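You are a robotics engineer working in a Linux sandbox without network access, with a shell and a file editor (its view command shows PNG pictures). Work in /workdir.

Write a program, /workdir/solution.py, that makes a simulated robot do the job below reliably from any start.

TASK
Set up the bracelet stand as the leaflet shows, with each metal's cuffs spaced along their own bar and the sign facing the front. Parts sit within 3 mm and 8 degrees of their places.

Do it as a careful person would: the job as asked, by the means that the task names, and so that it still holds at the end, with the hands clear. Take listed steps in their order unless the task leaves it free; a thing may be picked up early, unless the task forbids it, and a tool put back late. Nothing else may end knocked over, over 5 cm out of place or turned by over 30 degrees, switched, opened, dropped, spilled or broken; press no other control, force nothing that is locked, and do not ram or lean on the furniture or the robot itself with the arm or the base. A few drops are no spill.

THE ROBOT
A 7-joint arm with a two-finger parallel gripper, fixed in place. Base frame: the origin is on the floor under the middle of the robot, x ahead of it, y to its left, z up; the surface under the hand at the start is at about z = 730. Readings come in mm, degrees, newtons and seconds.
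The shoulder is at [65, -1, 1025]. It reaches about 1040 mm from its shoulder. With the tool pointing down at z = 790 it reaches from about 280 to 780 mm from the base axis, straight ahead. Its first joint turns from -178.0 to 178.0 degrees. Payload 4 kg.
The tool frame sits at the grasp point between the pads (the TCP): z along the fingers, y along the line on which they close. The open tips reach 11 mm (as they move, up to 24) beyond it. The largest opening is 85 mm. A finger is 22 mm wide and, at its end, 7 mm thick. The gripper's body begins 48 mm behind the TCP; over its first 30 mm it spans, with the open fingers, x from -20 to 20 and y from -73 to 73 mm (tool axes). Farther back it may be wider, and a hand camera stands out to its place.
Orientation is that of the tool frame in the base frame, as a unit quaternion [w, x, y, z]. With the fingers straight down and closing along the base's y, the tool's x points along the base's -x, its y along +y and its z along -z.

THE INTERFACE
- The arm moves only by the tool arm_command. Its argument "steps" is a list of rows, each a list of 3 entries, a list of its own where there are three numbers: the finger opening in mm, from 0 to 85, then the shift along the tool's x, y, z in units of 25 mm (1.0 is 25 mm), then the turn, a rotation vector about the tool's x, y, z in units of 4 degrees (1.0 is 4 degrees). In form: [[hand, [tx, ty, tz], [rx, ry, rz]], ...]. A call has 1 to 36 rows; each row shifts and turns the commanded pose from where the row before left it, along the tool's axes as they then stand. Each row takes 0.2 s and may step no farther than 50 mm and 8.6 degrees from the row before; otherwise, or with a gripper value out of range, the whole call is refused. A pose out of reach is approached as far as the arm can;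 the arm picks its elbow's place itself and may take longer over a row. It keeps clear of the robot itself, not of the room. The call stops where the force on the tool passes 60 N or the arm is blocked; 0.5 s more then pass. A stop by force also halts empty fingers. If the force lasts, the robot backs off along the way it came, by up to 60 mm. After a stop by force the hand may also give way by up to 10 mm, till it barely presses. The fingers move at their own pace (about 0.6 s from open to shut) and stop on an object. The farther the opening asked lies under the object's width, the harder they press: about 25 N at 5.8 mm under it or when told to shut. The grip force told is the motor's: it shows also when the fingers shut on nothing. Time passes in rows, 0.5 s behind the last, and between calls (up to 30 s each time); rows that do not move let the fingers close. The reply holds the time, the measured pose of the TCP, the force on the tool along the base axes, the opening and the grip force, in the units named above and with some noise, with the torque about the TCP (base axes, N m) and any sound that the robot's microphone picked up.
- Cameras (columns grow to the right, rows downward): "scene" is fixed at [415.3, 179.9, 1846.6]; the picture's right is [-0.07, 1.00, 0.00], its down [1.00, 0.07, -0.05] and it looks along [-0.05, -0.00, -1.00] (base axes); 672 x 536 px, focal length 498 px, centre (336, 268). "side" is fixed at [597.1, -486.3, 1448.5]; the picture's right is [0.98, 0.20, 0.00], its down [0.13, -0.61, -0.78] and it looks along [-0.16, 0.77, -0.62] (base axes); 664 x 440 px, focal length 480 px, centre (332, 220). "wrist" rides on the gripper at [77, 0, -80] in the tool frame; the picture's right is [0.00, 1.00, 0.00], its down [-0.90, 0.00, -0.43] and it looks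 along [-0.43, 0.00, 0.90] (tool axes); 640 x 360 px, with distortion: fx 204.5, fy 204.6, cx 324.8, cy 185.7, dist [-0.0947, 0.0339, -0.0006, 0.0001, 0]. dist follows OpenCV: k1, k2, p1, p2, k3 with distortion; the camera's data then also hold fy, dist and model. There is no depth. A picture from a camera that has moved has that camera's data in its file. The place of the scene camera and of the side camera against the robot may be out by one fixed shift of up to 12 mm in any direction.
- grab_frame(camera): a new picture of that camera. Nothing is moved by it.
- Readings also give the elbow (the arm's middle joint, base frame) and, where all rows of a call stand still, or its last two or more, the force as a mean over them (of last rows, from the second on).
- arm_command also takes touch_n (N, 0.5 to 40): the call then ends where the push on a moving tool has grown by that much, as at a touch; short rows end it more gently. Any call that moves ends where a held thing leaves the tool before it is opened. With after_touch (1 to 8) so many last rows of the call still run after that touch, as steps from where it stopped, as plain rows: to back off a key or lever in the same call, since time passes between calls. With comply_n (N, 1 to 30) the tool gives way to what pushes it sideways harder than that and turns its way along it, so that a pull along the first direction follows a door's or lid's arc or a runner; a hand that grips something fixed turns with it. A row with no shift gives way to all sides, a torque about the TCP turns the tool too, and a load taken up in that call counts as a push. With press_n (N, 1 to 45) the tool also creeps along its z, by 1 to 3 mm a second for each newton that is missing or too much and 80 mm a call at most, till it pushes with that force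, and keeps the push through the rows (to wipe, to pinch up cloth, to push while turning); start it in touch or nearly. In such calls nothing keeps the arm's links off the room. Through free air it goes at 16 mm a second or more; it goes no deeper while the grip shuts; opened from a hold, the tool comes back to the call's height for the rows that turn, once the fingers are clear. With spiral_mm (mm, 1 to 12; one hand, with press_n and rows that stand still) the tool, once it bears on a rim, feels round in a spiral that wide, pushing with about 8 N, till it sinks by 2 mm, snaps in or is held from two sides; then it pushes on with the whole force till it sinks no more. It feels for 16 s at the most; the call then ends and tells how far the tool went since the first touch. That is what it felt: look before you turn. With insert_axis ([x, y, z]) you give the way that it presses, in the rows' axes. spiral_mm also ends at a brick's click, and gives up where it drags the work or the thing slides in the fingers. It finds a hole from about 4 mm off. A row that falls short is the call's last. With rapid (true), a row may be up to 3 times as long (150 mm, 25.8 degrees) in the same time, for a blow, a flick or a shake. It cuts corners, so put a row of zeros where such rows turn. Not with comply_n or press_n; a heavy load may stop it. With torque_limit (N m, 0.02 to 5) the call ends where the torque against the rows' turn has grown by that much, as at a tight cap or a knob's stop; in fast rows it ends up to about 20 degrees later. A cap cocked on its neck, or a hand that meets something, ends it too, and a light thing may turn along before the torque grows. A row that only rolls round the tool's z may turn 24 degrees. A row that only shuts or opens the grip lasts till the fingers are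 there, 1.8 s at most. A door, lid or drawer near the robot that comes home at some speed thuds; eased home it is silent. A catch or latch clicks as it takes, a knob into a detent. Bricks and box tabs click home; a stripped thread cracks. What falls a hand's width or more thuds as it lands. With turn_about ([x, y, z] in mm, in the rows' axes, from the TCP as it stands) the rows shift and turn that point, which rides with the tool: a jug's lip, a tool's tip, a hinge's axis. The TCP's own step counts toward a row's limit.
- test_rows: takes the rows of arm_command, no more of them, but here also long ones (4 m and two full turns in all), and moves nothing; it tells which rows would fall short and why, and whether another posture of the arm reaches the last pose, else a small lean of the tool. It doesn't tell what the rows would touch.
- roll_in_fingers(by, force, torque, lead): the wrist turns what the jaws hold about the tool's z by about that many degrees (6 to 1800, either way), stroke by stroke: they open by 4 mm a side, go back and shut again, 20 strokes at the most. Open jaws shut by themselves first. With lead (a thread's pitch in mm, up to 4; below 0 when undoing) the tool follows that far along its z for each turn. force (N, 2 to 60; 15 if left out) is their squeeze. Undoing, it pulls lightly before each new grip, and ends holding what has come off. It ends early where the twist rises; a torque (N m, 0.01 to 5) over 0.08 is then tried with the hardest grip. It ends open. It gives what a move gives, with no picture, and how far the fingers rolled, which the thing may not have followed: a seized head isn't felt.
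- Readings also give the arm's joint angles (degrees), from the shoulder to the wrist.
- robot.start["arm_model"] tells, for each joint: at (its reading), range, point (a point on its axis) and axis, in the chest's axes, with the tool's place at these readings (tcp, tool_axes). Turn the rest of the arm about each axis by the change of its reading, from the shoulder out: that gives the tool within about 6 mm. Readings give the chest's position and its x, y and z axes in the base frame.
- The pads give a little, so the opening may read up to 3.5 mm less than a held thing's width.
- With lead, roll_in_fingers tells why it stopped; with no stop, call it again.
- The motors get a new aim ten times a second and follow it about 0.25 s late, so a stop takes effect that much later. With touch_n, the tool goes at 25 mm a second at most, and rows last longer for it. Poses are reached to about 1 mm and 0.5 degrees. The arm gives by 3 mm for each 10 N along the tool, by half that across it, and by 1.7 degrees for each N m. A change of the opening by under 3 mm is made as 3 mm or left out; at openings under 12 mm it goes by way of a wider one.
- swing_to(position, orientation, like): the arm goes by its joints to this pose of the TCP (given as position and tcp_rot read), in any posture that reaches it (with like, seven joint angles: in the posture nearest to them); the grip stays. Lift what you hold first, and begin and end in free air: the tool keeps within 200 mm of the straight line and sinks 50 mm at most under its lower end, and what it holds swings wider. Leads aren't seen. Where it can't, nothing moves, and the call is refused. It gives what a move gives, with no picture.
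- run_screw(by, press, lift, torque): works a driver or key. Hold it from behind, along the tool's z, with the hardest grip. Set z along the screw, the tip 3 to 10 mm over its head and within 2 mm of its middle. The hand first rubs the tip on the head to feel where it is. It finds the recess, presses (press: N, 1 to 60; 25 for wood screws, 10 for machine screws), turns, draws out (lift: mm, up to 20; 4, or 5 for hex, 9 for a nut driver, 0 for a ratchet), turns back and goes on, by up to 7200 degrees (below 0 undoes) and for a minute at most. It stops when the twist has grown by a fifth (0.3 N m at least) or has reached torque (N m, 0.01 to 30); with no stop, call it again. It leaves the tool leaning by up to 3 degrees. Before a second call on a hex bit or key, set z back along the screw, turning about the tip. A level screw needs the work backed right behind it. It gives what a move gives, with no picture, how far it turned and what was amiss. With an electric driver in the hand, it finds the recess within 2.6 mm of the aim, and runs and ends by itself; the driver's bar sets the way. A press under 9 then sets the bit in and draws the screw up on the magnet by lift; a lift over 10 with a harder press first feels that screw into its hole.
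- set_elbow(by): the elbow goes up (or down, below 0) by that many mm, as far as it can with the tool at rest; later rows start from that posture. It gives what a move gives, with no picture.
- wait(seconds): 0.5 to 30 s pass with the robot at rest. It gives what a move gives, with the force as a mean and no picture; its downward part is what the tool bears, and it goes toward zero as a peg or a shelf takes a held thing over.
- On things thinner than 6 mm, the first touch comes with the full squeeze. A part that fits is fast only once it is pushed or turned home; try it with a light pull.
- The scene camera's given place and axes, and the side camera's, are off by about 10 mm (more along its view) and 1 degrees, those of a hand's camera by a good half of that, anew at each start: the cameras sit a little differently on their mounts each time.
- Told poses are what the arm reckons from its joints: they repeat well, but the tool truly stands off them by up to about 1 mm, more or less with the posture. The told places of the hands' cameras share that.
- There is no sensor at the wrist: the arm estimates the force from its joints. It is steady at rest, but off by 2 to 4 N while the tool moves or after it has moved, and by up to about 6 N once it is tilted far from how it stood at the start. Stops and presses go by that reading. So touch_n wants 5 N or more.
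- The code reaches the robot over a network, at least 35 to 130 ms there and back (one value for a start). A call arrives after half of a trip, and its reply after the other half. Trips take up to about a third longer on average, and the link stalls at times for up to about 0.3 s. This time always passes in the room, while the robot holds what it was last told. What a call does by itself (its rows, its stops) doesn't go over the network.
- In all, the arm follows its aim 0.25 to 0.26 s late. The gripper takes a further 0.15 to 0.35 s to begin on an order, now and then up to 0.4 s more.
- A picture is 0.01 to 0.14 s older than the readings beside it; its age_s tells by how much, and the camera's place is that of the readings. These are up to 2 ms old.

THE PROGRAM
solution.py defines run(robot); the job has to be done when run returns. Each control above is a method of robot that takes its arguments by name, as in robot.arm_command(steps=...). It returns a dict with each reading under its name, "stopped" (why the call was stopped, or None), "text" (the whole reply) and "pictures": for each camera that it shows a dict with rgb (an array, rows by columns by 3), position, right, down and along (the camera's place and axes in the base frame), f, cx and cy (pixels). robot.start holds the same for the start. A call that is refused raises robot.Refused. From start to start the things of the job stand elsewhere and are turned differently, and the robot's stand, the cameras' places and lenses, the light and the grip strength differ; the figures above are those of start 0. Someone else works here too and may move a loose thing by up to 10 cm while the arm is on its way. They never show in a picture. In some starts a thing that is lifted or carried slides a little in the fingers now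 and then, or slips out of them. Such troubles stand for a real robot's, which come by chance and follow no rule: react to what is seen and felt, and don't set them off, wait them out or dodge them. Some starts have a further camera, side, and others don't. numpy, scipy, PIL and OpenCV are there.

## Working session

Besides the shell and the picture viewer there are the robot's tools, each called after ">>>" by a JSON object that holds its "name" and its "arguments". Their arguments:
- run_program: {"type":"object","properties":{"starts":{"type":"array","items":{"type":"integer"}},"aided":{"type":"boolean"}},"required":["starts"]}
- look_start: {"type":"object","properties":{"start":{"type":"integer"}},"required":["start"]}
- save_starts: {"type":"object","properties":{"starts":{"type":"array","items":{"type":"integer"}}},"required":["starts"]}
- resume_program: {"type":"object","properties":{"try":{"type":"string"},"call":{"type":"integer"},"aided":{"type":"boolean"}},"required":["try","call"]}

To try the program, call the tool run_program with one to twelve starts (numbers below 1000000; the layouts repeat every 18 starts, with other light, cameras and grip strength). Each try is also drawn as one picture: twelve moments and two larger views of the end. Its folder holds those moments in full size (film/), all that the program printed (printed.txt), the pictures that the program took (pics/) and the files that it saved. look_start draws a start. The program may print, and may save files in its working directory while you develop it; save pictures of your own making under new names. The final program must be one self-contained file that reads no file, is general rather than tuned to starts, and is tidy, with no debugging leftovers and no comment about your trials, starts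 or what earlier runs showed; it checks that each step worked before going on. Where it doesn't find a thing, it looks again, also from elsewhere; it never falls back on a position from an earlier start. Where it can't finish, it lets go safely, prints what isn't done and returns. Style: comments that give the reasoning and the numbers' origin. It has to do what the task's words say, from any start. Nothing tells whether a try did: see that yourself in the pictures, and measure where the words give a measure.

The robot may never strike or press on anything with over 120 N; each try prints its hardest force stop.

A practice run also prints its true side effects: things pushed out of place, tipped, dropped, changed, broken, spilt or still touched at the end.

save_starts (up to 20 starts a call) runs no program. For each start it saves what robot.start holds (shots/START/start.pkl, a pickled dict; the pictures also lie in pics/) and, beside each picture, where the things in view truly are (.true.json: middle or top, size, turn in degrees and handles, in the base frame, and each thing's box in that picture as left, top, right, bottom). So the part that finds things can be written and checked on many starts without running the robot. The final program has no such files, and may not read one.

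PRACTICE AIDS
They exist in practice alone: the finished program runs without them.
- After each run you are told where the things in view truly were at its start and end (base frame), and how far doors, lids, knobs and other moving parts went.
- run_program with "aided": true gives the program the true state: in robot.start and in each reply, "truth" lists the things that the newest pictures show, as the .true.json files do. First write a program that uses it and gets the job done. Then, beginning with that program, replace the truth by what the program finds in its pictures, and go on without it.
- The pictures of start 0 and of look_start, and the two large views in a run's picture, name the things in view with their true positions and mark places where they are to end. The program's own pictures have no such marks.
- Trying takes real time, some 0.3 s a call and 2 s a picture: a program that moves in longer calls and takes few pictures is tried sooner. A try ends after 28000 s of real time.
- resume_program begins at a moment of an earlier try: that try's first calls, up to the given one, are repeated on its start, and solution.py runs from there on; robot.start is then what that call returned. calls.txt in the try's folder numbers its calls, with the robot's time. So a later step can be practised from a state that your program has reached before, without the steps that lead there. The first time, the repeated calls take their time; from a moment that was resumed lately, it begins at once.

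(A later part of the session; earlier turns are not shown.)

```bash
cd /workdir && cat src/i_job.py
```

```text
# ---------------------------------------------------------------- taking and setting a part

def fit_in_hand(bench, view, start):
    """The held part's pose in the tool as the view shows it, and how well it fits.

    It can slide down between the pads and, if held beside its middle, swing about where they press on
    it, some 7 mm behind their tips.
    """
    part, tool = bench.held, bench.tool
    plumb = turn(Y, np.degrees(np.arctan2(-tool[2, 0], -tool[2, 2])))                # z points down
    at_pads = up(tip_reach(bench.grip.width) - 7) @ plumb
    lever = apply(inverse(at_pads) @ start, part.shape.middle)[0]
    T, share, seen = refit(bench, part, [view], tool @ start,
                           (0.2, 0.3, 3, 0.3, 3 if abs(lever) > 8 else 0.4, 0.3),
                           axes=inverse(start) @ at_pads)
    log('  in hand', to_twist(inverse(tool) @ T @ inverse(bench.in_hand)), round(share, 2), seen, bench.arm.width)  # DBG
    return inverse(tool) @ T, share


def follow_slide(bench):
    """Compares the held part with how it looked when taken: the errors of the fit cancel in that."""
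    view, (then, share_then), skin = bench.look(), bench.as_seen, bench.held.shape.skin
    now, share = fit_in_hand(bench, view, bench.in_hand)
    for drop in (5, 10):
        if share < 0.75 * share_then:
            lower = pose(-drop * bench.tool[2, :3]) @ bench.in_hand
            now, share = max((now, share), fit_in_hand(bench, view, lower), key=lambda fit: fit[1])
    if share < 0.5 * share_then:
        bench.load = np.vstack([apply(turn(Y, swing), bench.load) for swing in range(-90, 91, 30)])
        raise Trouble(f"the {bench.held.name} has shifted in the fingers")
    slide = from_twist(to_twist(now @ inverse(then)) * (1, 0, 1, 0, 1, 0))           # along the pads
    if np.linalg.norm(apply(slide @ then, skin) - apply(then, skin), axis=1).max() > bench.held.least_slide:
        log('  slid', to_twist(now @ inverse(then)))  # DBG
        bench.in_hand, bench.as_seen = slide @ bench.in_hand, (slide @ then, share_then)
        bench.load = apply(bench.in_hand, skin)


def let_go(bench):
    """Opens the fingers and draws them off."""
    part, tool = bench.held, bench.tool
    bench.arm.set_fingers(bench.grip.opening)
    part.T, bench.held = tool @ bench.in_hand, None
    part.stood_at = part.T
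    bench.move([backed(tool, part.overlook)], 15)


def put_back(bench):
    """Frees the hand after a trouble: lowers the part the way it came, as far as it goes."""
    part, way = bench.held, bench.way_out[::-1]
    if min(apart(bench.tool, T)[0] for T in along_path(way, 3)) > 8:
        bench.travel(way[0])
    bench.move([T for T in way if T[2, 3] < bench.tool[2, 3] + 1] or way[-1:], 10, touch=8)
    let_go(bench)
    part.lost, part.failed = True, part.failed + [way[-1]]


def lift_clear(bench):
    """Lifts the held part along its way out, and farther by as much as it slides down in the fingers."""
    path = bench.way_out[1:]
    clear = apply(path[-1], bench.load)[:, 2].min()
    for _ in range(4):
        if bench.move(path, 12, touch=7):            # more would lift the mat's end
            raise Trouble(f"the {bench.held.name} catches on something")
        follow_slide(bench)
        sunk = clear - apply(bench.tool, bench.load)[:, 2].min()
        if sunk < 3:
            break
        log('  sunk', round(sunk, 1))  # DBG
        path = [up(sunk) @ bench.tool]
        bench.way_out += path


def fetch(bench, part, move):
    """Takes the part and lifts it clear."""
    arm, grip = bench.arm, move.grip
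    part.stood_at = part.T
    try:
        bench.travel(backed(part.T @ grip.T, part.overlook), grip.opening)
    except Trouble:
        part.failed.append(part.T @ grip.T)
        raise
    T, share, _ = refit(bench, part, [bench.look()], part.T, part.slack())
    log(part.name, 'at', to_twist(T), 'moved', to_twist(inverse(part.T) @ T), round(share, 2))  # DBG
    if share < part.good_fit:
        part.lost = True
        raise Trouble(f"the {part.name} is not where it was")
    way_out = [on @ inverse(part.T) @ T @ grip.T for on in [part.T] + move.way_out]
    part.T, part.aims, at = T, part.aims + [move.place], way_out[0]
    above = backed(at, part.overlook)
    touched = bench.move([above, backed(at, 8)], 12, touch=8) or bench.move([at], 5, touch=8)
    log('  down', touched, to_twist(inverse(at) @ bench.tool), arm.reading['ft_force'], arm.reading['joint angles'])  # DBG
    if touched and bench.tool[2, 3] > at[2, 3] + 2.5:
        bench.move([above], 12)
        part.lost, part.failed = True, part.failed + [at]
        raise Trouble(f"the fingers met something at the {part.name}")
    arm.set_fingers(0)
    # The pads centre the part between them; otherwise it stays where it was.
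    beside = to_twist(inverse(bench.tool) @ at)
    bench.held, bench.grip, bench.way_out = part, grip, way_out
    bench.in_hand = shift(beside[0], 0, beside[2]) @ inverse(grip.T)
    bench.load = apply(bench.in_hand, part.shape.skin)
    bench.as_seen = fit_in_hand(bench, bench.view(bench.picture()), bench.in_hand)
    if not bench.fingers_hold(grip) or bench.as_seen[1] < 0.6 * part.good_fit:
        width = arm.width
        let_go(bench)
        part.lost = True
        raise Trouble(f"the fingers, at {width:.0f} mm, do not hold the {part.name} as they should")
    lift_clear(bench)
    part.hemmed = False


def hang_true(bench, end):
    """Lifts the held cuff off its bar and sets it down anew while the arm has left it beside its
    aim: from beside the bar's crest, a cuff rolls by 5 degrees for each mm."""
    for _ in range(5):
        miss = (apply(bench.tool @ bench.in_hand, CUFF_DROP * Z) - apply(end, CUFF_DROP * Z))[:2]
        log('  hang', apply(bench.tool @ bench.in_hand, 15 * Z) - apply(end, 15 * Z), bench.arm.reading['ft_force'])  # DBG
        if np.all(np.abs(miss) < (0.9, 0.4)):
            break
        aim = shift(*-miss / 2, 0) @ bench.tool      # the other half is chance, anew in each move
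        bench.move([up(3) @ aim, aim], 1.5, touch=8)


def seat(bench, part, place):
    """Sets the held part in the place, trying a little differently where it meets a rim."""
    for attempt in range(len(ASIDE)):
        way = part.way_to(place, bench.ground, attempt)
        bench.travel(way[0] @ inverse(bench.in_hand))
        follow_slide(bench)
        tools = [T @ inverse(bench.in_hand) for T in way]
        touched = bench.move(tools[:2], 12, touch=8) or bench.move(tools[2:], 3, touch=part.push)
        short = bench.tool[2, 3] - tools[-1][2, 3]
        log('  seat', attempt, touched, (bench.tool - tools[-1])[:3, 3], bench.arm.reading['ft_force'], bench.arm.reading['joint angles'])  # DBG
        if short < part.caught:
            if isinstance(part, Cuff) and bench.ground.on_board(*place[:2, 3]):
                hang_true(bench, way[-1])
            return let_go(bench)
        bench.move([up(tools[0][2, 3] - bench.tool[2, 3]) @ bench.tool], 10)
    raise Trouble(f"the {part.name} does not go into its place")


def nudge(bench, cuff, place):
    """Sets a cuff right on its bar or rail, if there is a grip for that: drawn off askew, it may catch."""
    move = (Planner(bench, cuff, cuff.twins[:1], CUFF_WIDTH).righting(place)     # edge to edge is the surest
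            or Planner(bench, cuff, cuff.twins[:1]).righting(place))
    if move:
        log('plan nudge', cuff.name, round(move.room, 1), move.grip.width, to_twist(move.place))  # DBG
        change = inverse(cuff.T) @ move.place
        fetch(bench, cuff, move)
        # It is moved by as much as it was seen to be off: the error of the hand's place drops out.
        end = bench.way_out[0] @ inverse(move.grip.T) @ change
        bench.move([T @ inverse(bench.in_hand) for T in (up(3) @ end, end)], 2, touch=8)
        hang_true(bench, end)
        let_go(bench)
        gauge(bench, cuff)
    return bool(move)


def shove(bench, part):
    """Pushes a part that lies too hemmed in for any grip into the open. Tells whether it could try."""
    planner = Planner(bench, part)
    for beside, by in itertools.product((0, 0.7, -0.7), planner.slides()):
        path = planner.push(by, beside)
        if path:
            log('plan shove', part.name, by, to_twist(path[1]))  # DBG
            bench.travel(path[0])
            part.lost = True
            if bench.move(path[1:2], 10, touch=7) or bench.move(path[2:3], 5, touch=10):
                log('  shove touched', bench.tool[:3, 3] - path[1][:3, 3])  # DBG
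                path[3:] = [pose(-2 * unit(by)) @ bench.tool @ up(-back) for back in (0, 80)]
            else:
                part.T = part.stood_at = pose(by) @ part.T
            bench.move(path[3:], 12)
            return True
    return False


def inspect(bench, part, place):
    """Measures a part that has been set at place; from low down too, if it seems not to be there."""
    views, starts, middle = [bench.look()], [place], apply(place, part.shape.middle)
    if part.sticks:
        # From above alone, a part that rests on a rim with one end or both looks as if it were home.
        views += close_views(bench, part, place)
        starts += [pose(middle + 6 * Z) @ turn(axis, 5) @ pose(-middle) @ place for axis in (X, -X, Y, -Y)]
        starts += [up(6) @ place, up(12) @ place]
    for more in (True, True, False):
        home, *stuck = (refit(bench, part, views, start, part.seated_play) for start in starts)
        T, share, _ = max([home] + [result for result in stuck if result[1] > home[1] + 0.05],
                          key=lambda result: result[1])
        log('  inspect', part.name, to_twist(inverse(place) @ T), round(share, 2), home[2], round(home[1], 2), np.array([s[1] for s in stuck]))  # DBG
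        part.T = part.stood_at = T
        if more and (share < part.good_fit or not part.is_at(place)):
            views += low_look(bench, part, middle, views[1:])
        else:
            break
    part.lost = share < part.good_fit


def review(bench):
    """Looks over the stand for parts that have left their places."""
    recheck(bench, look_around(bench, apply(bench.ground.board, (30, 0, 60)), 230, (10, 90, 170)))


def square_up(bench, side, place):
    """Pinches a side upright, in front of its top notch: its slot lets it lean by 4 degrees, and after
    a knock the bars can hold it so. Tells whether the hand had room for that."""
    planner = Planner(bench, side)
    for tilt, yaw in itertools.product(TILTS[:5], (90, -90)):
        grip = pinch(shift(0, 35, 118) @ turn(Z, yaw), (0, 0, 0), tilt, 9, 24)
        above, at = (backed(place @ grip.T, by) for by in (side.overlook, 0))
        if planner.room_for(grip, [above, at]) > FAIR_ROOM:
            log('plan square', tilt, yaw)  # DBG
            bench.travel(above, grip.opening)
            if not bench.move([at], 8, touch=8):
                bench.arm.set_fingers(0)
                bench.arm.set_fingers(grip.opening)
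            bench.move([above], 15)
            inspect(bench, side, place)
            review(bench)
            return True
    return False


def transfer(bench, part, move):
    log('plan', part.name, round(move.room, 1), move.grip.width, len(move.way_out), to_twist(move.place))  # DBG
    fetch(bench, part, move)
    seat(bench, part, move.place)
    inspect(bench, part, move.place)


def carry(bench, part, place):
    """Makes the part's next move towards place. Tells whether there is one."""
    if isinstance(part, Cuff):
        for hanger, least_roll in ((place, 0), (min(part.racks, key=part.off), 20)):
            distance, roll = part.off(hanger)
            if distance < 15 and roll >= least_roll and nudge(bench, part, hanger):
                return True
    in_its_slot = isinstance(part, Side) and np.all(np.less(apart(part.T, place), (3, 6)))
    if in_its_slot and square_up(bench, part, place):
        return True
    in_doubt = isinstance(part, Post) and lean_of(part.T[:3, 2]) < 15 and not turn_of_peg(bench, part)
    if in_doubt and set_aside(bench, part):          # in the open, the peg shows all round
        return True
    move = None
    if isinstance(part, Sign):
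        read_sign(bench, part)
    if isinstance(part, Cuff):                       # if it can be, its stamp faces the way it did in the kit
        planner = Planner(bench, part, part.twins[:1])
        move = planner.move(part.T, place, planner.ways_out(part.T))
    move = move or Planner(bench, part).plan(place)
    if move:
        transfer(bench, part, move)
    return bool(move)


def set_aside(bench, part, spot=None):
    """Moves the part well away from that spot, or from where it is. Tells whether there is a way."""
    move = Planner(bench, part).away_from(part.T[:3, 3] if spot is None else spot)
    if move:
        transfer(bench, part, move)
    return bool(move)


def first_to_go(bench, part):
    """What to take away so as to be rid of this part: the cuffs on it, or else the part itself.
    Sides, post and rings stay once they stand on the board, as they may bear more."""
    if isinstance(part, Bar):
        return [cuff for cuff in bench.parts(Cuff) if cuff.is_on_bar(bench.ground)
                and clearance(apply(cuff.T, CUFF.skin), part.solids()) < 5] or [part]
    stands = bench.ground.on_board(*part.T[:2, 3]) and abs(part.T[2, 2]) > 0.9
    return [] if stands and isinstance(part, (Side, Post, Ring)) else [part]


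def make_room(bench, part, reach, headroom=0):
    """Sets aside the nearest part within reach of this one, or of the headroom over it. Tells
    whether there was one."""
    column = np.vstack([apply(up(z) @ part.T, part.shape.skin) for z in range(0, headroom + 1, 20)])
    gaps = {other: clearance(column, other.solids(), reach) for other in bench.parts() if other is not part}
    near = sorted((other for other in gaps if gaps[other] < reach), key=gaps.get)
    for other in (first for other in near for first in first_to_go(bench, other) if first is not part):
        leant_on_it = clearance(apply(part.T, part.shape.skin), other.solids()) < 3
        if set_aside(bench, other, apply(part.T, part.shape.middle)):
            part.lost, part.hemmed = leant_on_it, True
            return True
    return False


# ---------------------------------------------------------------- the job

# One step of the leaflet: parts that are all alike, and their places on the board in the order of filling.
Step = collections.namedtuple("Step", "parts places")


def note_metal(bench, part, views):
    part.metal = tint(bench, part, part.T, views) if part.colour is None else part.colour
    if part.metal is None:
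        part.metal = tint(bench, part, part.T, low_look(bench, part, part.T[:3, 3], []))
    if part.metal is None:
        raise Stuck(f"the metal of a {part.name} is not to be made out")


def survey(bench):
    """Finds the kit, and returns the leaflet's steps."""
    sides = [Side("side", shift(*place, MAT_Z + TAB_DEPTH)) for place in SIDE_HOLDERS]
    bars = [Bar("bar", shift(u, v, MAT_Z + BAR_RADIUS) @ turn(Z, 90)) for u, v in BAR_PLACES]
    cuffs = [Cuff("cuff", T) for T in Cuff.racks]
    sign, post, rings = Sign("sign", Sign.racks[0]), Post("post"), [Ring("ring"), Ring("ring")]
    leaflet = Thing("leaflet", LEAFLET, shift(50, 230, TABLE_Z))
    bench.things = [*sides, *bars, *cuffs, sign, leaflet, post, *rings]
    pictures = [find_stand(bench)] + tour(bench)
    share = bench.calibrate(pictures, bench.ground, mount_too=True)
    if share < 0.7:                                  # over 0.9 is usual
        pictures += tour(bench, 40)
        if bench.calibrate(pictures, bench.ground, mount_too=True) < 0.7:
            raise Stuck("the kit does not look as it should")
    log('survey', round(share, 2), to_twist(bench.frame), to_twist(bench.mount_error))  # DBG
    views = [bench.view(picture) for picture in pictures]
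    find_leaflet(bench, leaflet, views)
    for part in (*sides, *bars, *cuffs, sign):
        part.T, share, _ = refit(bench, part, nearest(views, part.T[:3, 3], 4), part.T, part.play)
        part.lost = share < part.good_fit
        if share < 0.7: log('  kit', part.name, to_twist(part.T), round(share, 2))  # DBG
    for part in bench.things:
        if part.T is None:                           # post and rings may stand anywhere
            search(bench, part, views, WORK_AREA, 42 if part is post else 12)
        elif part.lost:
            find(bench, part)
    find_all(bench)
    for part in (*cuffs, *rings):
        note_metal(bench, part, views)
    log('metals', [c.metal.round(2).tolist() for c in sorted(cuffs, key=lambda c: -c.metal[0]) + rings])  # DBG
    # Copper is the reddest of the metals and aluminium the least; brass is yellower than silver.
    cuffs.sort(key=lambda cuff: -cuff.metal[0])
    rings.sort(key=lambda ring: -ring.metal[1])
    steps = [Step(sides, [shift(u, 0, 0) for u in (SLOT_U, -SLOT_U)]),
             Step(bars, [shift(0, v, floor + BAR_END / 2) for v, floor in NOTCHES])]
    for k in (2, 1, 0):
        (v, floor), row = NOTCHES[k], sorted(cuffs[3 * k:3 * k + 3], key=lambda cuff: cuff.T[1, 3])
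        steps.append(Step(row, [shift(u, v, floor + BAR_END / 2 - CUFF_DROP) for u in CUFF_PLACES]))
        for cuff in row:
            cuff.name = CUFF_METALS[k] + " cuff"
    steps.append(Step([post], [shift(*HOLE, 0)]))
    for k, (ring, metal) in enumerate(zip(rings, ("brass", "silver"))):
        ring.name = metal + " ring"
        steps.append(Step([ring], [shift(*HOLE, FLANGE_TOP + (k + 0.5) * RING_HEIGHT)]))
    return steps + [Step([sign], [shift(0, SIGN_V, -SIGN_DEPTH)])]


def places_of(bench, step):
    return [bench.ground.board @ place for place in step.places]


def empty_places(bench, step):
    return [place for place in places_of(bench, step) if not any(part.is_at(place) for part in step.parts)]


def advance(bench, step):
    """Brings one of the step's parts nearer to the first of its empty places."""
    place = empty_places(bench, step)[0]
    spare = [part for part in step.parts if not any(part.is_at(other) for other in places_of(bench, step))]
    spare.sort(key=lambda part: not part.aims)
    # A part that room has been made for is taken out before that room is filled again.
    spare = [part for part in bench.parts() if part.hemmed] or spare
    means = ((carry, place) if spare[0] in step.parts else (set_aside,),
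             (make_room, 6), (shove,), (make_room, 40, 120))
    if not any(act(bench, part, *details) for act, *details in means for part in spare):
        raise Stuck(f"there is no room to grip the {spare[0].name}")


def work(bench, steps):
    """Works on the first step that is not done, or no longer, till there is none. After any trouble
    it frees the hand, looks again and goes on."""
    tries = collections.Counter()
    for _ in range(150):
        try:
            if bench.held:
                put_back(bench)
            find_all(bench)
            for cuff in bench.parts(Cuff):
                if cuff.is_on_bar(bench.ground) and cuff.gauged is not cuff.T:
                    gauge(bench, cuff)
            undone = [k for k, step in enumerate(steps) if empty_places(bench, step)]
            if not undone:
                return
            tries[undone[0]] += 1
            if tries[undone[0]] > 10 + 5 * len(steps[undone[0]].places):
                break
            advance(bench, steps[undone[0]])
        except Trouble as trouble:
            print(f"Trouble: {trouble}.")
            log('TROUBLE', trouble, bench.tool[:3, 3], bench.arm.reading['clock'])  # DBG
    raise Stuck("the troubles do not end")


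def leave(bench):
    """Sets down what the hand still holds, and takes the hand up and clear."""
    for _ in range(2):
        try:
            if bench.held:
                put_back(bench)
        except Trouble:
            bench.way_out = [bench.tool, pose((*bench.tool[:2, 3], TABLE_Z + 25), bench.tool[:3, :3])][::-1]
    if bench.frame is not None and not bench.held:
        bench.visit(near_views(bench, BOARD[0], 430, 90))


def run(robot):
    bench, steps = Bench(robot), []
    try:
        steps = survey(bench)
        work(bench, steps)
        review(bench)
        work(bench, steps)
    except (Stuck, robot.Refused) as reason:
        print(f"Stopped: {reason}.")
    leave(bench)
    missing = ", ".join(step.parts[0].name for step in steps for _ in empty_places(bench, step))
    print("The stand is set up." if steps and not missing else f"Not in place: {missing or 'all parts'}.")
```

```bash
cd /workdir && sed -n 90,300p runs/059_start11/log.txt | cut -c1-170 | grep -v "hang \|in hand"
```

```text
[353]   seat 0 False [0.51 0.18 2.64] [1.7, -1.3, 5.9] [-33.4, 26.8, 3.7, 105.1, -2.7, 47.8, 38.2]
[356]   inspect aluminium cuff [ 0.33 -0.89  0.    0.    0.89 -0.26] 0.97 58 0.97 []
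[371]   gauge aluminium cuff [ 55.35  61.12 106.53] [ 0.   -0.88 -0.08] 0.59 4 roll -5 lead 29
[371] plan nudge aluminium cuff 4.5 13 [ 55.   62.  105.8  -0.    0.   -0. ]
[374] aluminium cuff at [ 55.53  60.88 106.54  -5.     0.2   -0.19] moved [ 0.18 -0.24 -0.01  0.    0.18  0.16] 0.94
[376]   down False [-0.39 -0.6   0.42 -0.19 -0.16 -0.04] [1.3, -0.7, 0.8] [-34.0, 27.0, 2.7, 104.9, -1.6, 48.4, 37.4]
[398]   gauge aluminium cuff [ 56.78  61.98 106.46] [-0.   -0.55 -0.91] 0.64 4 roll 0 lead 31
[398] plan brass cuff 4.6 13 1 [-55.    0.   75.8   0.    0.    0. ]
[402] brass cuff at [382.4  -70.09  17.2   -0.04   1.1   -0.38] moved [-0.44 -0.06  0.04 -0.    1.7  -0.1 ] 0.97
[404]   down False [ 0.49  0.83  0.44  0.12 -0.04  0.  ] [0.3, -1.3, 0.7] [-69.8, 56.4, 0.3, 63.8, -0.8, 61.0, 69.9]
[411] DROP brass cuff [ 26.75  31.15 157.36]
[414] TROUBLE the brass cuff slipped out of the fingers [ 52.5   31.15 193.28] 853.9
[426]   board [(-0.0, -0.6, 0.0, 0.67), (-0.0, -0.6, 0.0, 0.67), (-0.0, 57.2, 0.0, 0.21), (-0.0, 20.8, 0.2, 0.22), (0.3, -88.5, 0.3, 0.19)] 1186
[426]   stock 0.83 [ 0.16  0.28 -0.2  -0.01 -0.06  0.03] [0. 0. 0. 0. 0. 0.]
[426]   still at brass cuff [(392.0, -100.0, 9.0, 0.08), (386.0, -78.0, 40.0, 0.05)]
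[426]   search brass cuff (0, 90, 76) [(28.0, 33.0, 6.0, 0.37), (28.0, 11.0, 28.0, 0.15), (31.0, 12.0, -22.0, 0.09), (26.0, 41.0, -22.0, 0.07)]
[434]   confirm brass cuff [ 29.16  29.57   6.47 -52.4  -78.51 -52.39] 0.69 0.29 3 -0.0
[449]   gauge aluminium cuff [-54.27  61.49 106.92] [ 0.   -0.11 -0.74] 0.61 4 roll -2 lead 22
[462]   gauge aluminium cuff [  0.04  62.33 106.71] [-0.   -0.75 -0.54] 0.58 4 roll 0 lead 38
[475]   gauge aluminium cuff [ 56.75  63.14 106.75] [0.02 0.26 6.18] 0.6 4 roll 9 lead 29
[475] plan nudge aluminium cuff 4.0 13 [ 55.   62.  105.8  -0.    0.    0. ]
[480] aluminium cuff at [ 56.86  63.31 106.85   8.96   0.58   5.41] moved [ 0.13  0.18  0.07 -0.02  0.27  0.37] 0.9
[482]   down False [-0.98 -0.01  0.26 -0.35  0.35 -0.29] [0.9, 0.3, 0.7] [-14.3, 43.1, 21.2, 79.6, -5.2, 72.9, -140.3]
[505]   gauge aluminium cuff [ 54.98  62.02 106.81] [-0.   -0.43 -0.13] 0.66 4 roll -1 lead 24
[505] plan brass cuff 4.6 13 1 [-55.    0.   75.8   0.    0.    0. ]
[509] brass cuff at [287.09  30.13  17.32   0.19  -0.6    0.14] moved [ 0.53  0.01 -0.04 -0.   -0.88  0.42] 0.92
[511]   down False [ 0.24  0.12 -1.25 -0.03  0.05 -0.15] [0.8, -1.3, 2.1] [-62.8, 50.9, -11.4, 77.4, 11.4, 52.2, 48.9]
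[521]   touch [-55.1  -26.3   93.89] [1.6, -1.4, 1.5]
[522]   seat 0 False [0.3  0.26 1.51] [0.0, -1.9, 3.8] [-40.3, 20.9, -18.0, 126.0, 11.3, 34.5, 14.3]
[525]   inspect brass cuff [ 0.32  2.73 -0.1   0.    0.3  -0.03] 0.95 39 0.95 []
[527]   inspect brass cuff [ 0.17  0.19  0.53  0.    0.45 -0.16] 0.77 128 0.77 []
[538]   gauge brass cuff [-54.76   0.16  76.68] [-0.   -0.07  0.2 ] 0.7 4 roll 0 lead 18
[538] plan brass cuff 4.4 13 1 [ 0.   0.  75.8  0.   0.   0. ]
[542] brass cuff at [334.75 130.12  17.43   0.15   0.13  -0.01] moved [ 0.19 -0.04 -0.01 -0.   -0.    0.54] 0.98
[544]   down False [ 0.03  0.38  0.4   0.12 -0.07 -0.1 ] [2.0, -1.3, 1.1] [-52.7, 64.0, -2.0, 46.3, 1.7, 69.9, 51.3]
[554]   seat 0 False [0.74 0.27 1.24] [-0.2, -0.7, 4.6] [-39.3, 22.7, -6.0, 121.7, 3.5, 35.6, 30.5]
[557]   inspect brass cuff [ 0.89 -2.75  0.09  0.    0.24 -0.21] 0.76 49 0.76 []
[561]   inspect brass cuff [ 0.99  0.29  0.63  0.   -0.17 -0.4 ] 0.9 118 0.9 []
[577]   gauge brass cuff [ 0.57  0.5  77.22] [-0.    0.68  0.12] 0.68 4 roll 0 lead 10
[591]   gauge brass cuff [ 0.67  0.48 77.04] [-0.    0.8   0.23] 0.69 8 roll -1 lead 22
[591] plan brass cuff 3.5 13 1 [335.  -70.   16.8   0.    0.    0. ]
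[593] brass cuff at [-55.38   0.18  76.68  -0.     1.05  -0.15] moved [-0.62  0.02 -0.01 -0.    0.67 -0.2 ] 0.81
[595]   down False [ 0.24  0.21 -0.39 -0.18 -0.04  0.04] [-0.1, -0.3, 0.6] [-50.2, 14.4, -16.9, 138.0, -17.0, 17.0, 49.6]
[605]   seat 0 False [-0.29  1.53  1.93] [1.5, -0.5, 4.3] [-79.9, 47.9, -6.4, 84.3, -14.2, 45.0, 86.0]
[608]   inspect brass cuff [-0.69 -0.83 -0.02  0.    1.28 -0.35] 0.98 65 0.98 []
[608] plan brass cuff 3.6 13 1 [383.  -70.   16.8   0.    0.    0. ]
[611] brass cuff at [ 0.83  0.36 77.03 -0.99  0.47 -0.19] moved [ 0.16 -0.12 -0.01  0.01 -0.16 -0.02] 1.0
[613]   down False [ 0.03  0.05 -0.58  0.03 -0.02 -0.18] [0.9, -1.4, 1.0] [-98.8, 34.1, -55.7, 143.1, -61.8, -5.4, 115.2]
[617]   slid [-1.45  0.01  0.34  0.    4.18 -0.  ]
[623]   seat 0 False [ 0.44 -0.43  4.21] [-0.5, 0.7, 7.3] [-90.3, 55.8, -13.1, 76.1, -20.8, 47.4, 97.4]
[626]   inspect brass cuff [ 0.26 -0.64  0.04  0.   -0.2   0.39] 0.93 55 0.93 []
[626] plan bar 4.7 24 1 [-370.    280.    -15.23    0.      0.    180.  ]
[630] bar at [-0.11  0.18 91.33  0.58 -0.11 -0.14] moved [ 0.28  0.59 -0.    0.59 -0.11  0.01] 0.97
[632]   down False [-0.1  -0.66 -0.28 -0.07  0.26 -0.45] [-0.2, -0.1, 1.2] [-23.5, 23.5, 15.3, 115.4, -9.2, 41.6, -45.2]
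[642]   seat 0 False [-0.28 -0.2   0.95] [-0.6, -1.0, 1.4] [8.7, 61.4, -23.3, 63.5, 23.9, 59.5, 57.1]
[653]   inspect bar [ 0.33 -0.93  1.54  1.07  0.09  0.02] 0.79 628 0.79 [0.77 0.8  0.78 0.77 0.78 0.78]
[653] plan brass cuff -1.4 4.1 1 [-207.79   90.    -11.5  -127.28   -0.    127.28]
[657] brass cuff at [ 29.78  30.3    6.44 -85.68  57.41  85.52] moved [ 0.03 -0.84  0.44  0.02  0.22  0.18] 0.6
[659]   down False [ 1.52 -0.25 -2.19  0.07  0.54 -0.27] [1.4, -1.3, 7.0] [-34.0, 32.1, -0.7, 125.2, -17.8, 14.3, 43.2]
[663]   slid [ 0.65  0.13 -3.85 -0.03  0.01 -0.03]
[665] TROUBLE the brass cuff slipped out of the fingers [-219.84   66.52  186.16] 1494.6
[676]   board [(-0.0, -0.7, 0.0, 0.72), (-0.0, -0.7, 0.0, 0.72), (-28.4, -0.8, 0.0, 0.45), (29.0, -0.8, 0.1, 0.45), (-0.1, 19.7, 0.1, 0.3)] 1075
[676]   stock 0.8 [-0.31 -0.15 -0.3  -0.09 -0.01  0.02] [0. 0. 0. 0. 0. 0.]
[676]   still at brass cuff [(3.0, 61.0, 14.0, 0.24), (27.0, 18.0, 17.0, 0.1)]
[688]   still at brass cuff [(-214.0, 95.0, -10.0, 0.59)]
[701]   search brass cuff (0, 90, 76) [(-215.0, 93.0, -12.0, 0.55), (-44.0, 108.0, 140.0, 0.05), (-246.0, 46.0, -2.0, -0.02)]
[714]   confirm brass cuff [-212.1    93.59  -11.38  -10.62  -89.52  -10.63] 0.84 0.52 3 0.1
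[714]   recheck bar [  0.04  62.24 121.43] 0.34 339 (np.float64(0.6221423419616667), np.float64(0.6573781691320308))
[723]   recheck bar [  0.04  62.24 121.43] 0.39 411 (np.float64(0.7198345387327443), np.float64(0.879414501905973))
[723]   recheck aluminium cuff [-54.27  61.49 106.92] 0.28 271 (np.float64(0.625439340964981), np.float64(1.0797966098150056))
[731]   recheck aluminium cuff [-54.27  61.49 106.92] 0.3 259 (np.float64(0.8026599646587853), np.float64(1.039822307956256))
[731]   recheck aluminium cuff [  0.04  62.33 106.71] 0.24 296 (np.float64(0.9924210201759013), np.float64(0.2678301096163448))
[738]   recheck aluminium cuff [  0.04  62.33 106.71] 0.12 266 (np.float64(0.5376517204595911), np.float64(0.5853678069281607))
[738]   recheck aluminium cuff [ 54.98  62.02 106.81] 0.1 298 (np.float64(0.1579553527597563), np.float64(0.3073733272303884))
[747]   recheck aluminium cuff [ 54.98  62.02 106.81] 0.14 259 (np.float64(1.0232010486817467), np.float64(0.7618946952464712))
[758]   board [(0.2, -0.5, 0.1, 0.56), (0.2, -0.5, 0.1, 0.56), (0.2, 20.4, 0.2, 0.21), (0.3, 51.2, -0.1, 0.13), (28.8, -0.4, 0.1, 0.32)] 1317
[758]   stock 0.75 [-0.01  0.02  0.22  0.05 -0.   -0.04] [0. 0. 0. 0. 0. 0.]
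[758]   still at bar [(0.0, 71.0, 130.0, 0.51), (-21.0, 72.0, 121.0, 0.08)]
[766]   confirm bar [  -0.12   71.17  129.95    6.98   -0.03 -174.94] 0.89 0.55 3 -0.6
[778]   board [(0.1, -0.2, 0.0, 0.63), (0.1, -0.2, 0.0, 0.63), (0.1, 21.6, -0.1, 0.22), (-27.0, -0.2, -0.0, 0.4), (32.8, -0.2, -0.0, 0.36)] 1037
[778]   stock 0.8 [ 0.19  0.1   0.1  -0.04  0.01  0.  ] [0. 0. 0. 0. 0. 0.]
[778]   still at aluminium cuff [(-57.0, 65.0, 113.0, 0.48), (-29.0, 69.0, 111.0, 0.38)]
[787]   confirm aluminium cuff [-57.34  65.01 110.59  -3.87  -4.11   4.83] 0.71 0.44 3 0.3
[798]   board [(0.2, -0.6, 0.1, 0.66), (0.2, -0.6, 0.1, 0.67), (0.1, 20.6, 0.1, 0.22), (0.2, 57.8, -0.0, 0.17), (26.8, -0.6, 0.1, 0.39)] 1104
[798]   stock 0.82 [-0.08 -0.1  -0.16  0.02 -0.   -0.01] [0. 0. 0. 0. 0. 0.]
[798]   still at aluminium cuff [(-29.0, 69.0, 111.0, 0.4), (5.0, 50.0, 132.0, 0.11)]
[808]   confirm aluminium cuff [-29.03  70.72 112.93 136.91  -1.5    5.38] 0.75 0.4 3 0.3
[820]   board [(-0.3, -0.2, 0.0, 0.67), (-0.3, -0.2, 0.0, 0.67), (-0.4, 21.0, 0.2, 0.21), (31.9, 14.8, 0.2, 0.11), (31.2, -16.3, -0.4, 0.16)] 1155
[820]   stock 0.82 [ 0.14 -0.09  0.01 -0.01  0.02  0.05] [0. 0. 0. 0. 0. 0.]
[820]   still at aluminium cuff [(67.0, 84.0, 83.0, 0.06), (40.0, 51.0, 130.0, 0.05)]
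[820]   still at aluminium cuff [(68.0, 82.0, 82.0, 0.07), (40.0, 51.0, 131.0, 0.05)]
[820]   search aluminium cuff (0, 90, 76) [(-2.0, 70.0, 5.0, 0.52), (-6.0, 76.0, -22.0, 0.16), (3.0, 91.0, 36.0, 0.13), (80.0, 117.0, 133.0, 0.1)]
[832]   confirm aluminium cuff [ -3.5   68.98   6.53 124.58  -5.77 124.59] 0.77 0.35 3 0.0
[847]   gauge aluminium cuff [-57.07  64.95 110.75] [ 0.   -0.25  0.71] 0.62 4 roll -3 lead 17
[847] plan bar 4.7 24 1 [ 0.  0. 91.  0.  0.  0.]
[851] bar at [-370.31  281.45  -13.58    0.35   -0.23  179.78] moved [ 0.15 -0.17 -0.21 -1.16 -0.33 -0.23] 0.91
[853]   down False [ 0.49 -0.61  0.38 -0.49 -0.29 -0.13] [-0.9, -1.1, 0.5] [12.6, 59.1, -14.2, 65.8, 15.5, 55.3, 61.4]
[864]   touch [ 26.09   0.74 116.46] [0.4, 0.1, 1.1]
[865]   seat 0 True [0.4  0.44 7.71] [0.8, 0.0, 1.1] [-15.6, 24.5, 25.7, 113.5, -13.8, 45.8, -40.8]
[871]   touch [ 25.66   0.75 116.42] [-0.3, -1.9, 0.8]
[872]   seat 1 True [-0.03  0.45  7.57] [0.1, -1.8, 0.5] [-15.6, 24.5, 25.7, 113.6, -13.7, 45.7, -40.6]
[878]   touch [ 28.12   0.58 115.59] [0.3, -2.7, 1.3]
[879]   seat 2 True [0.33 0.27 6.95] [0.6, -2.7, 1.7] [-15.8, 24.9, 25.8, 113.2, -13.8, 46.0, -40.6]
[885]   touch [ 24.32   0.53 115.33] [1.6, -1.9, 0.8]
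[886]   seat 3 True [0.33 0.03 6.59] [0.7, -1.6, 0.7] [-15.4, 24.3, 25.8, 114.2, -13.9, 45.1, -40.8]
[892]   touch [ 25.94  -1.23 118.42] [1.2, -2.3, 1.2]
[893]   seat 4 True [0.55 0.08 9.54] [0.9, -1.8, 1.0] [-19.4, 21.2, 24.1, 118.5, -18.9, 39.7, -33.7]
[899]   seat 5 False [0.48 0.25 0.9 ] [0.0, -2.9, 2.8] [-13.1, 28.7, 26.6, 109.0, -10.6, 51.0, -45.1]
[910]   inspect bar [-0.25 -0.11  0.43  0.16  0.05  0.12] 0.86 602 0.86 [0.88 0.87 0.69 0.87 0.86 0.86]
[910] plan aluminium cuff 2.8 58 1 [287.   30.   16.8   0.    0.  180. ]
[914] aluminium cuff at [-57.88  64.69 110.7   -2.82  -4.64   5.07] moved [-0.84 -0.19 -0.   -0.02 -0.29 -0.51] 0.98
[916]   down False [-0.08 -0.75  0.05 -0.09 -0.06 -0.25] [2.7, -0.7, 2.1] [-52.8, 43.6, -21.7, 90.9, -12.2, 70.7, 135.8]
[928]   touch [272.32  29.98  77.82] [0.3, -2.4, -0.7]
[929]   seat 0 True [ 0.75 -0.07 56.27] [0.1, -2.7, 0.0] [-22.1, 42.7, 23.2, 107.4, 60.7, 18.7, -108.4]
[934]   touch [272.48  32.71  75.85] [1.7, -3.1, 1.0]
[935]   seat 1 True [ 0.81  2.56 54.6 ] [1.5, -3.2, 1.3] [-21.8, 43.3, 23.3, 106.7, 59.2, 19.3, -107.5]
[940]   touch [273.1   27.82  74.22] [0.2, -2.0, 1.0]
[941]   seat 2 True [ 0.93 -2.53 53.06] [0.1, -1.8, 0.6] [-20.9, 43.6, 25.0, 107.4, 59.0, 18.3, -107.5]
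[946]   touch [273.12  29.74  72.79] [-0.2, -3.1, 2.2]
[947]   seat 3 True [ 0.55 -0.51 51.54] [0.5, -3.9, 2.6] [-19.9, 44.1, 26.3, 107.4, 58.2, 17.2, -107.3]
[952]   touch [272.88  35.53  73.18] [0.4, -1.7, 0.8]
[953]   seat 4 True [ 1.01  5.08 51.72] [0.6, -2.8, 1.3] [-19.8, 44.2, 26.2, 106.7, 56.6, 17.2, -105.5]
[958]   touch [273.7   25.95  71.39] [-0.4, -3.6, 1.5]
[959]   seat 5 True [ 0.44 -4.49 49.73] [-0.4, -2.7, 2.1] [-19.6, 44.1, 27.5, 107.8, 55.9, 16.0, -104.7]
[964]   touch [273.    37.82  70.34] [0.2, -3.1, 0.4]
[965]   seat 6 True [ 1.03  7.17 49.28] [-0.2, -3.4, 0.6] [-19.3, 44.8, 26.8, 106.0, 53.6, 17.4, -103.0]
[971]   touch [272.62  22.36  68.6 ] [-0.9, -3.1, 2.2]
[972]   seat 7 True [ 0.65 -7.49 46.64] [-0.4, -2.3, 2.5] [-23.1, 43.5, 22.3, 108.5, 66.5, 18.4, -114.1]
[973] TROUBLE the aluminium cuff does not go into its place [271.76  22.35  95.79] 2148.8
[997]   board [(-0.1, -0.2, -0.1, 0.63), (-0.1, -0.2, -0.1, 0.63), (29.3, -0.2, -0.1, 0.37), (-27.0, -0.2, -0.1, 0.39), (-0.1, 20.8, -0.1, 0.26)] 881
[997]   stock 0.82 [-0.05 -0.03  0.06 -0.02 -0.01 -0.03] [0. 0. 0. 0. 0. 0.]
[997]   still at aluminium cuff [(-63.0, 63.0, 113.0, 0.4), (-76.0, 78.0, 89.0, 0.18)]
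[1006]   confirm aluminium cuff [-62.66  62.86 111.45   4.49  -4.4    8.26] 0.69 0.42 3 1.3
[1006]   recheck bar [ -0.12  71.17 129.95] 0.3 446 (np.float64(0.8671075444920926), np.float64(0.45727147458976425))
[1014]   recheck bar [ -0.12  71.17 129.95] 0.42 451 (np.float64(1.233942357016524), np.float64(0.47559730546504336))
[1014]   recheck aluminium cuff [-29.03  70.72 112.93] 0.19 288 (np.float64(1.0885708300446832), np.float64(0.298775892836338))
[1023]   recheck aluminium cuff [-29.03  70.72 112.93] 0.16 276 (np.float64(0.5473672642788032), np.float64(0.7309455884784815))
[1035]   board [(0.0, -0.7, 0.0, 0.59), (0.0, -0.7, 0.0, 0.59), (27.3, -0.7, -0.0, 0.37), (107.6, -15.8, -12.3, 0.13), (0.2, 44.1, 0.1, 0.2)] 1121
[1035]   stock 0.78 [-0.16  0.01 -0.1   0.01  0.   -0.01] [0. 0. 0. 0. 0. 0.]
[1035]   still at bar [(8.0, 69.0, 134.0, 0.48), (20.0, 84.0, 103.0, 0.06)]
[1043]   confirm bar [   7.46   69.11  134.01    9.84    0.43 -175.9 ] 0.87 0.56 3 -0.7
[1055]   board [(-0.0, -0.3, 0.0, 0.64), (-0.0, -0.3, 0.0, 0.64), (26.9, -0.3, 0.1, 0.38), (0.1, 44.9, -0.0, 0.19), (99.8, -0.4, -0.2, 0.28)] 1013
[1055]   stock 0.81 [ 0.21  0.22  0.13 -0.02 -0.   -0.  ] [0. 0. 0. 0. 0. 0.]
[1055]   still at aluminium cuff [(29.0, 50.0, 124.0, 0.06), (64.0, 67.0, 94.0, 0.05)]
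[1055]   search aluminium cuff (0, 90, 76) [(-22.0, -39.0, 99.0, 0.09), (-89.0, -10.0, 135.0, 0.08), (-14.0, 49.0, 134.0, 0.08), (-66.0, -31.0, 113.0, 0.08)]
[1055]   search aluminium cuff (15, 30, 45, 60) [(-17.0, 47.0, 124.0, 0.09)]
[1074]   search aluminium cuff (0, 90, 76) [(416.0, 19.0, 49.0, 0.12), (-399.0, -176.0, -5.0, 0.1), (357.0, 6.0, 61.0, 0.09), (315.0, -3.0, 71.0, -0.04)]
[1074]   search aluminium cuff (15, 30, 45, 60) [(450.0, 19.0, 41.0, 0.1), (566.0, -25.0, 0.0, 0.1), (430.0, 18.0, 46.0, 0.09), (-112.0, -186.0, -10.0, 0.03)]
[1080]   confirm aluminium cuff [429.    32.53  35.39 -81.61 -18.2  -55.07] 0.17 0.03 3 1.0
[1087]   confirm aluminium cuff [454.08  15.17  50.89  69.91 -84.86 -70.27] 0.16 0.03 3 -1.6
[1107]   search aluminium cuff (0, 90, 76) [(558.0, 287.0, 4.0, 0.3), (485.0, 282.0, 28.0, 0.29), (406.0, 284.0, 25.0, 0.18), (-24.0, -71.0, 61.0, 0.15)]
[1114]   confirm aluminium cuff [ 564.53  278.91    4.04  -30.8    39.19 -110.15] 0.29 0.09 3 1.7
[1127]   confirm aluminium cuff [ 496.88  291.43   26.61 -159.77   63.1     1.2 ] 0.3 0.07 3 0.3
[1127]   search aluminium cuff (15, 30, 45, 60) [(562.0, 258.0, -0.0, 0.16), (568.0, -147.0, 2.0, 0.16), (592.0, 269.0, -2.0, 0.11), (577.0, -176.0, 5.0, 0.07)]
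[1139]   confirm aluminium cuff [ 411.5   289.74   25.85   29.05 -164.31   59.46] 0.29 0.06 3 -0.8
[1152]   confirm aluminium cuff [569.01 262.88   5.17  -5.85   1.2  -28.89] 0.36 0.14 3 7.2
[1165]   confirm aluminium cuff [ 572.32 -143.68    4.44   86.66  -99.24  -27.09] 0.27 0.11 3 2.4
```

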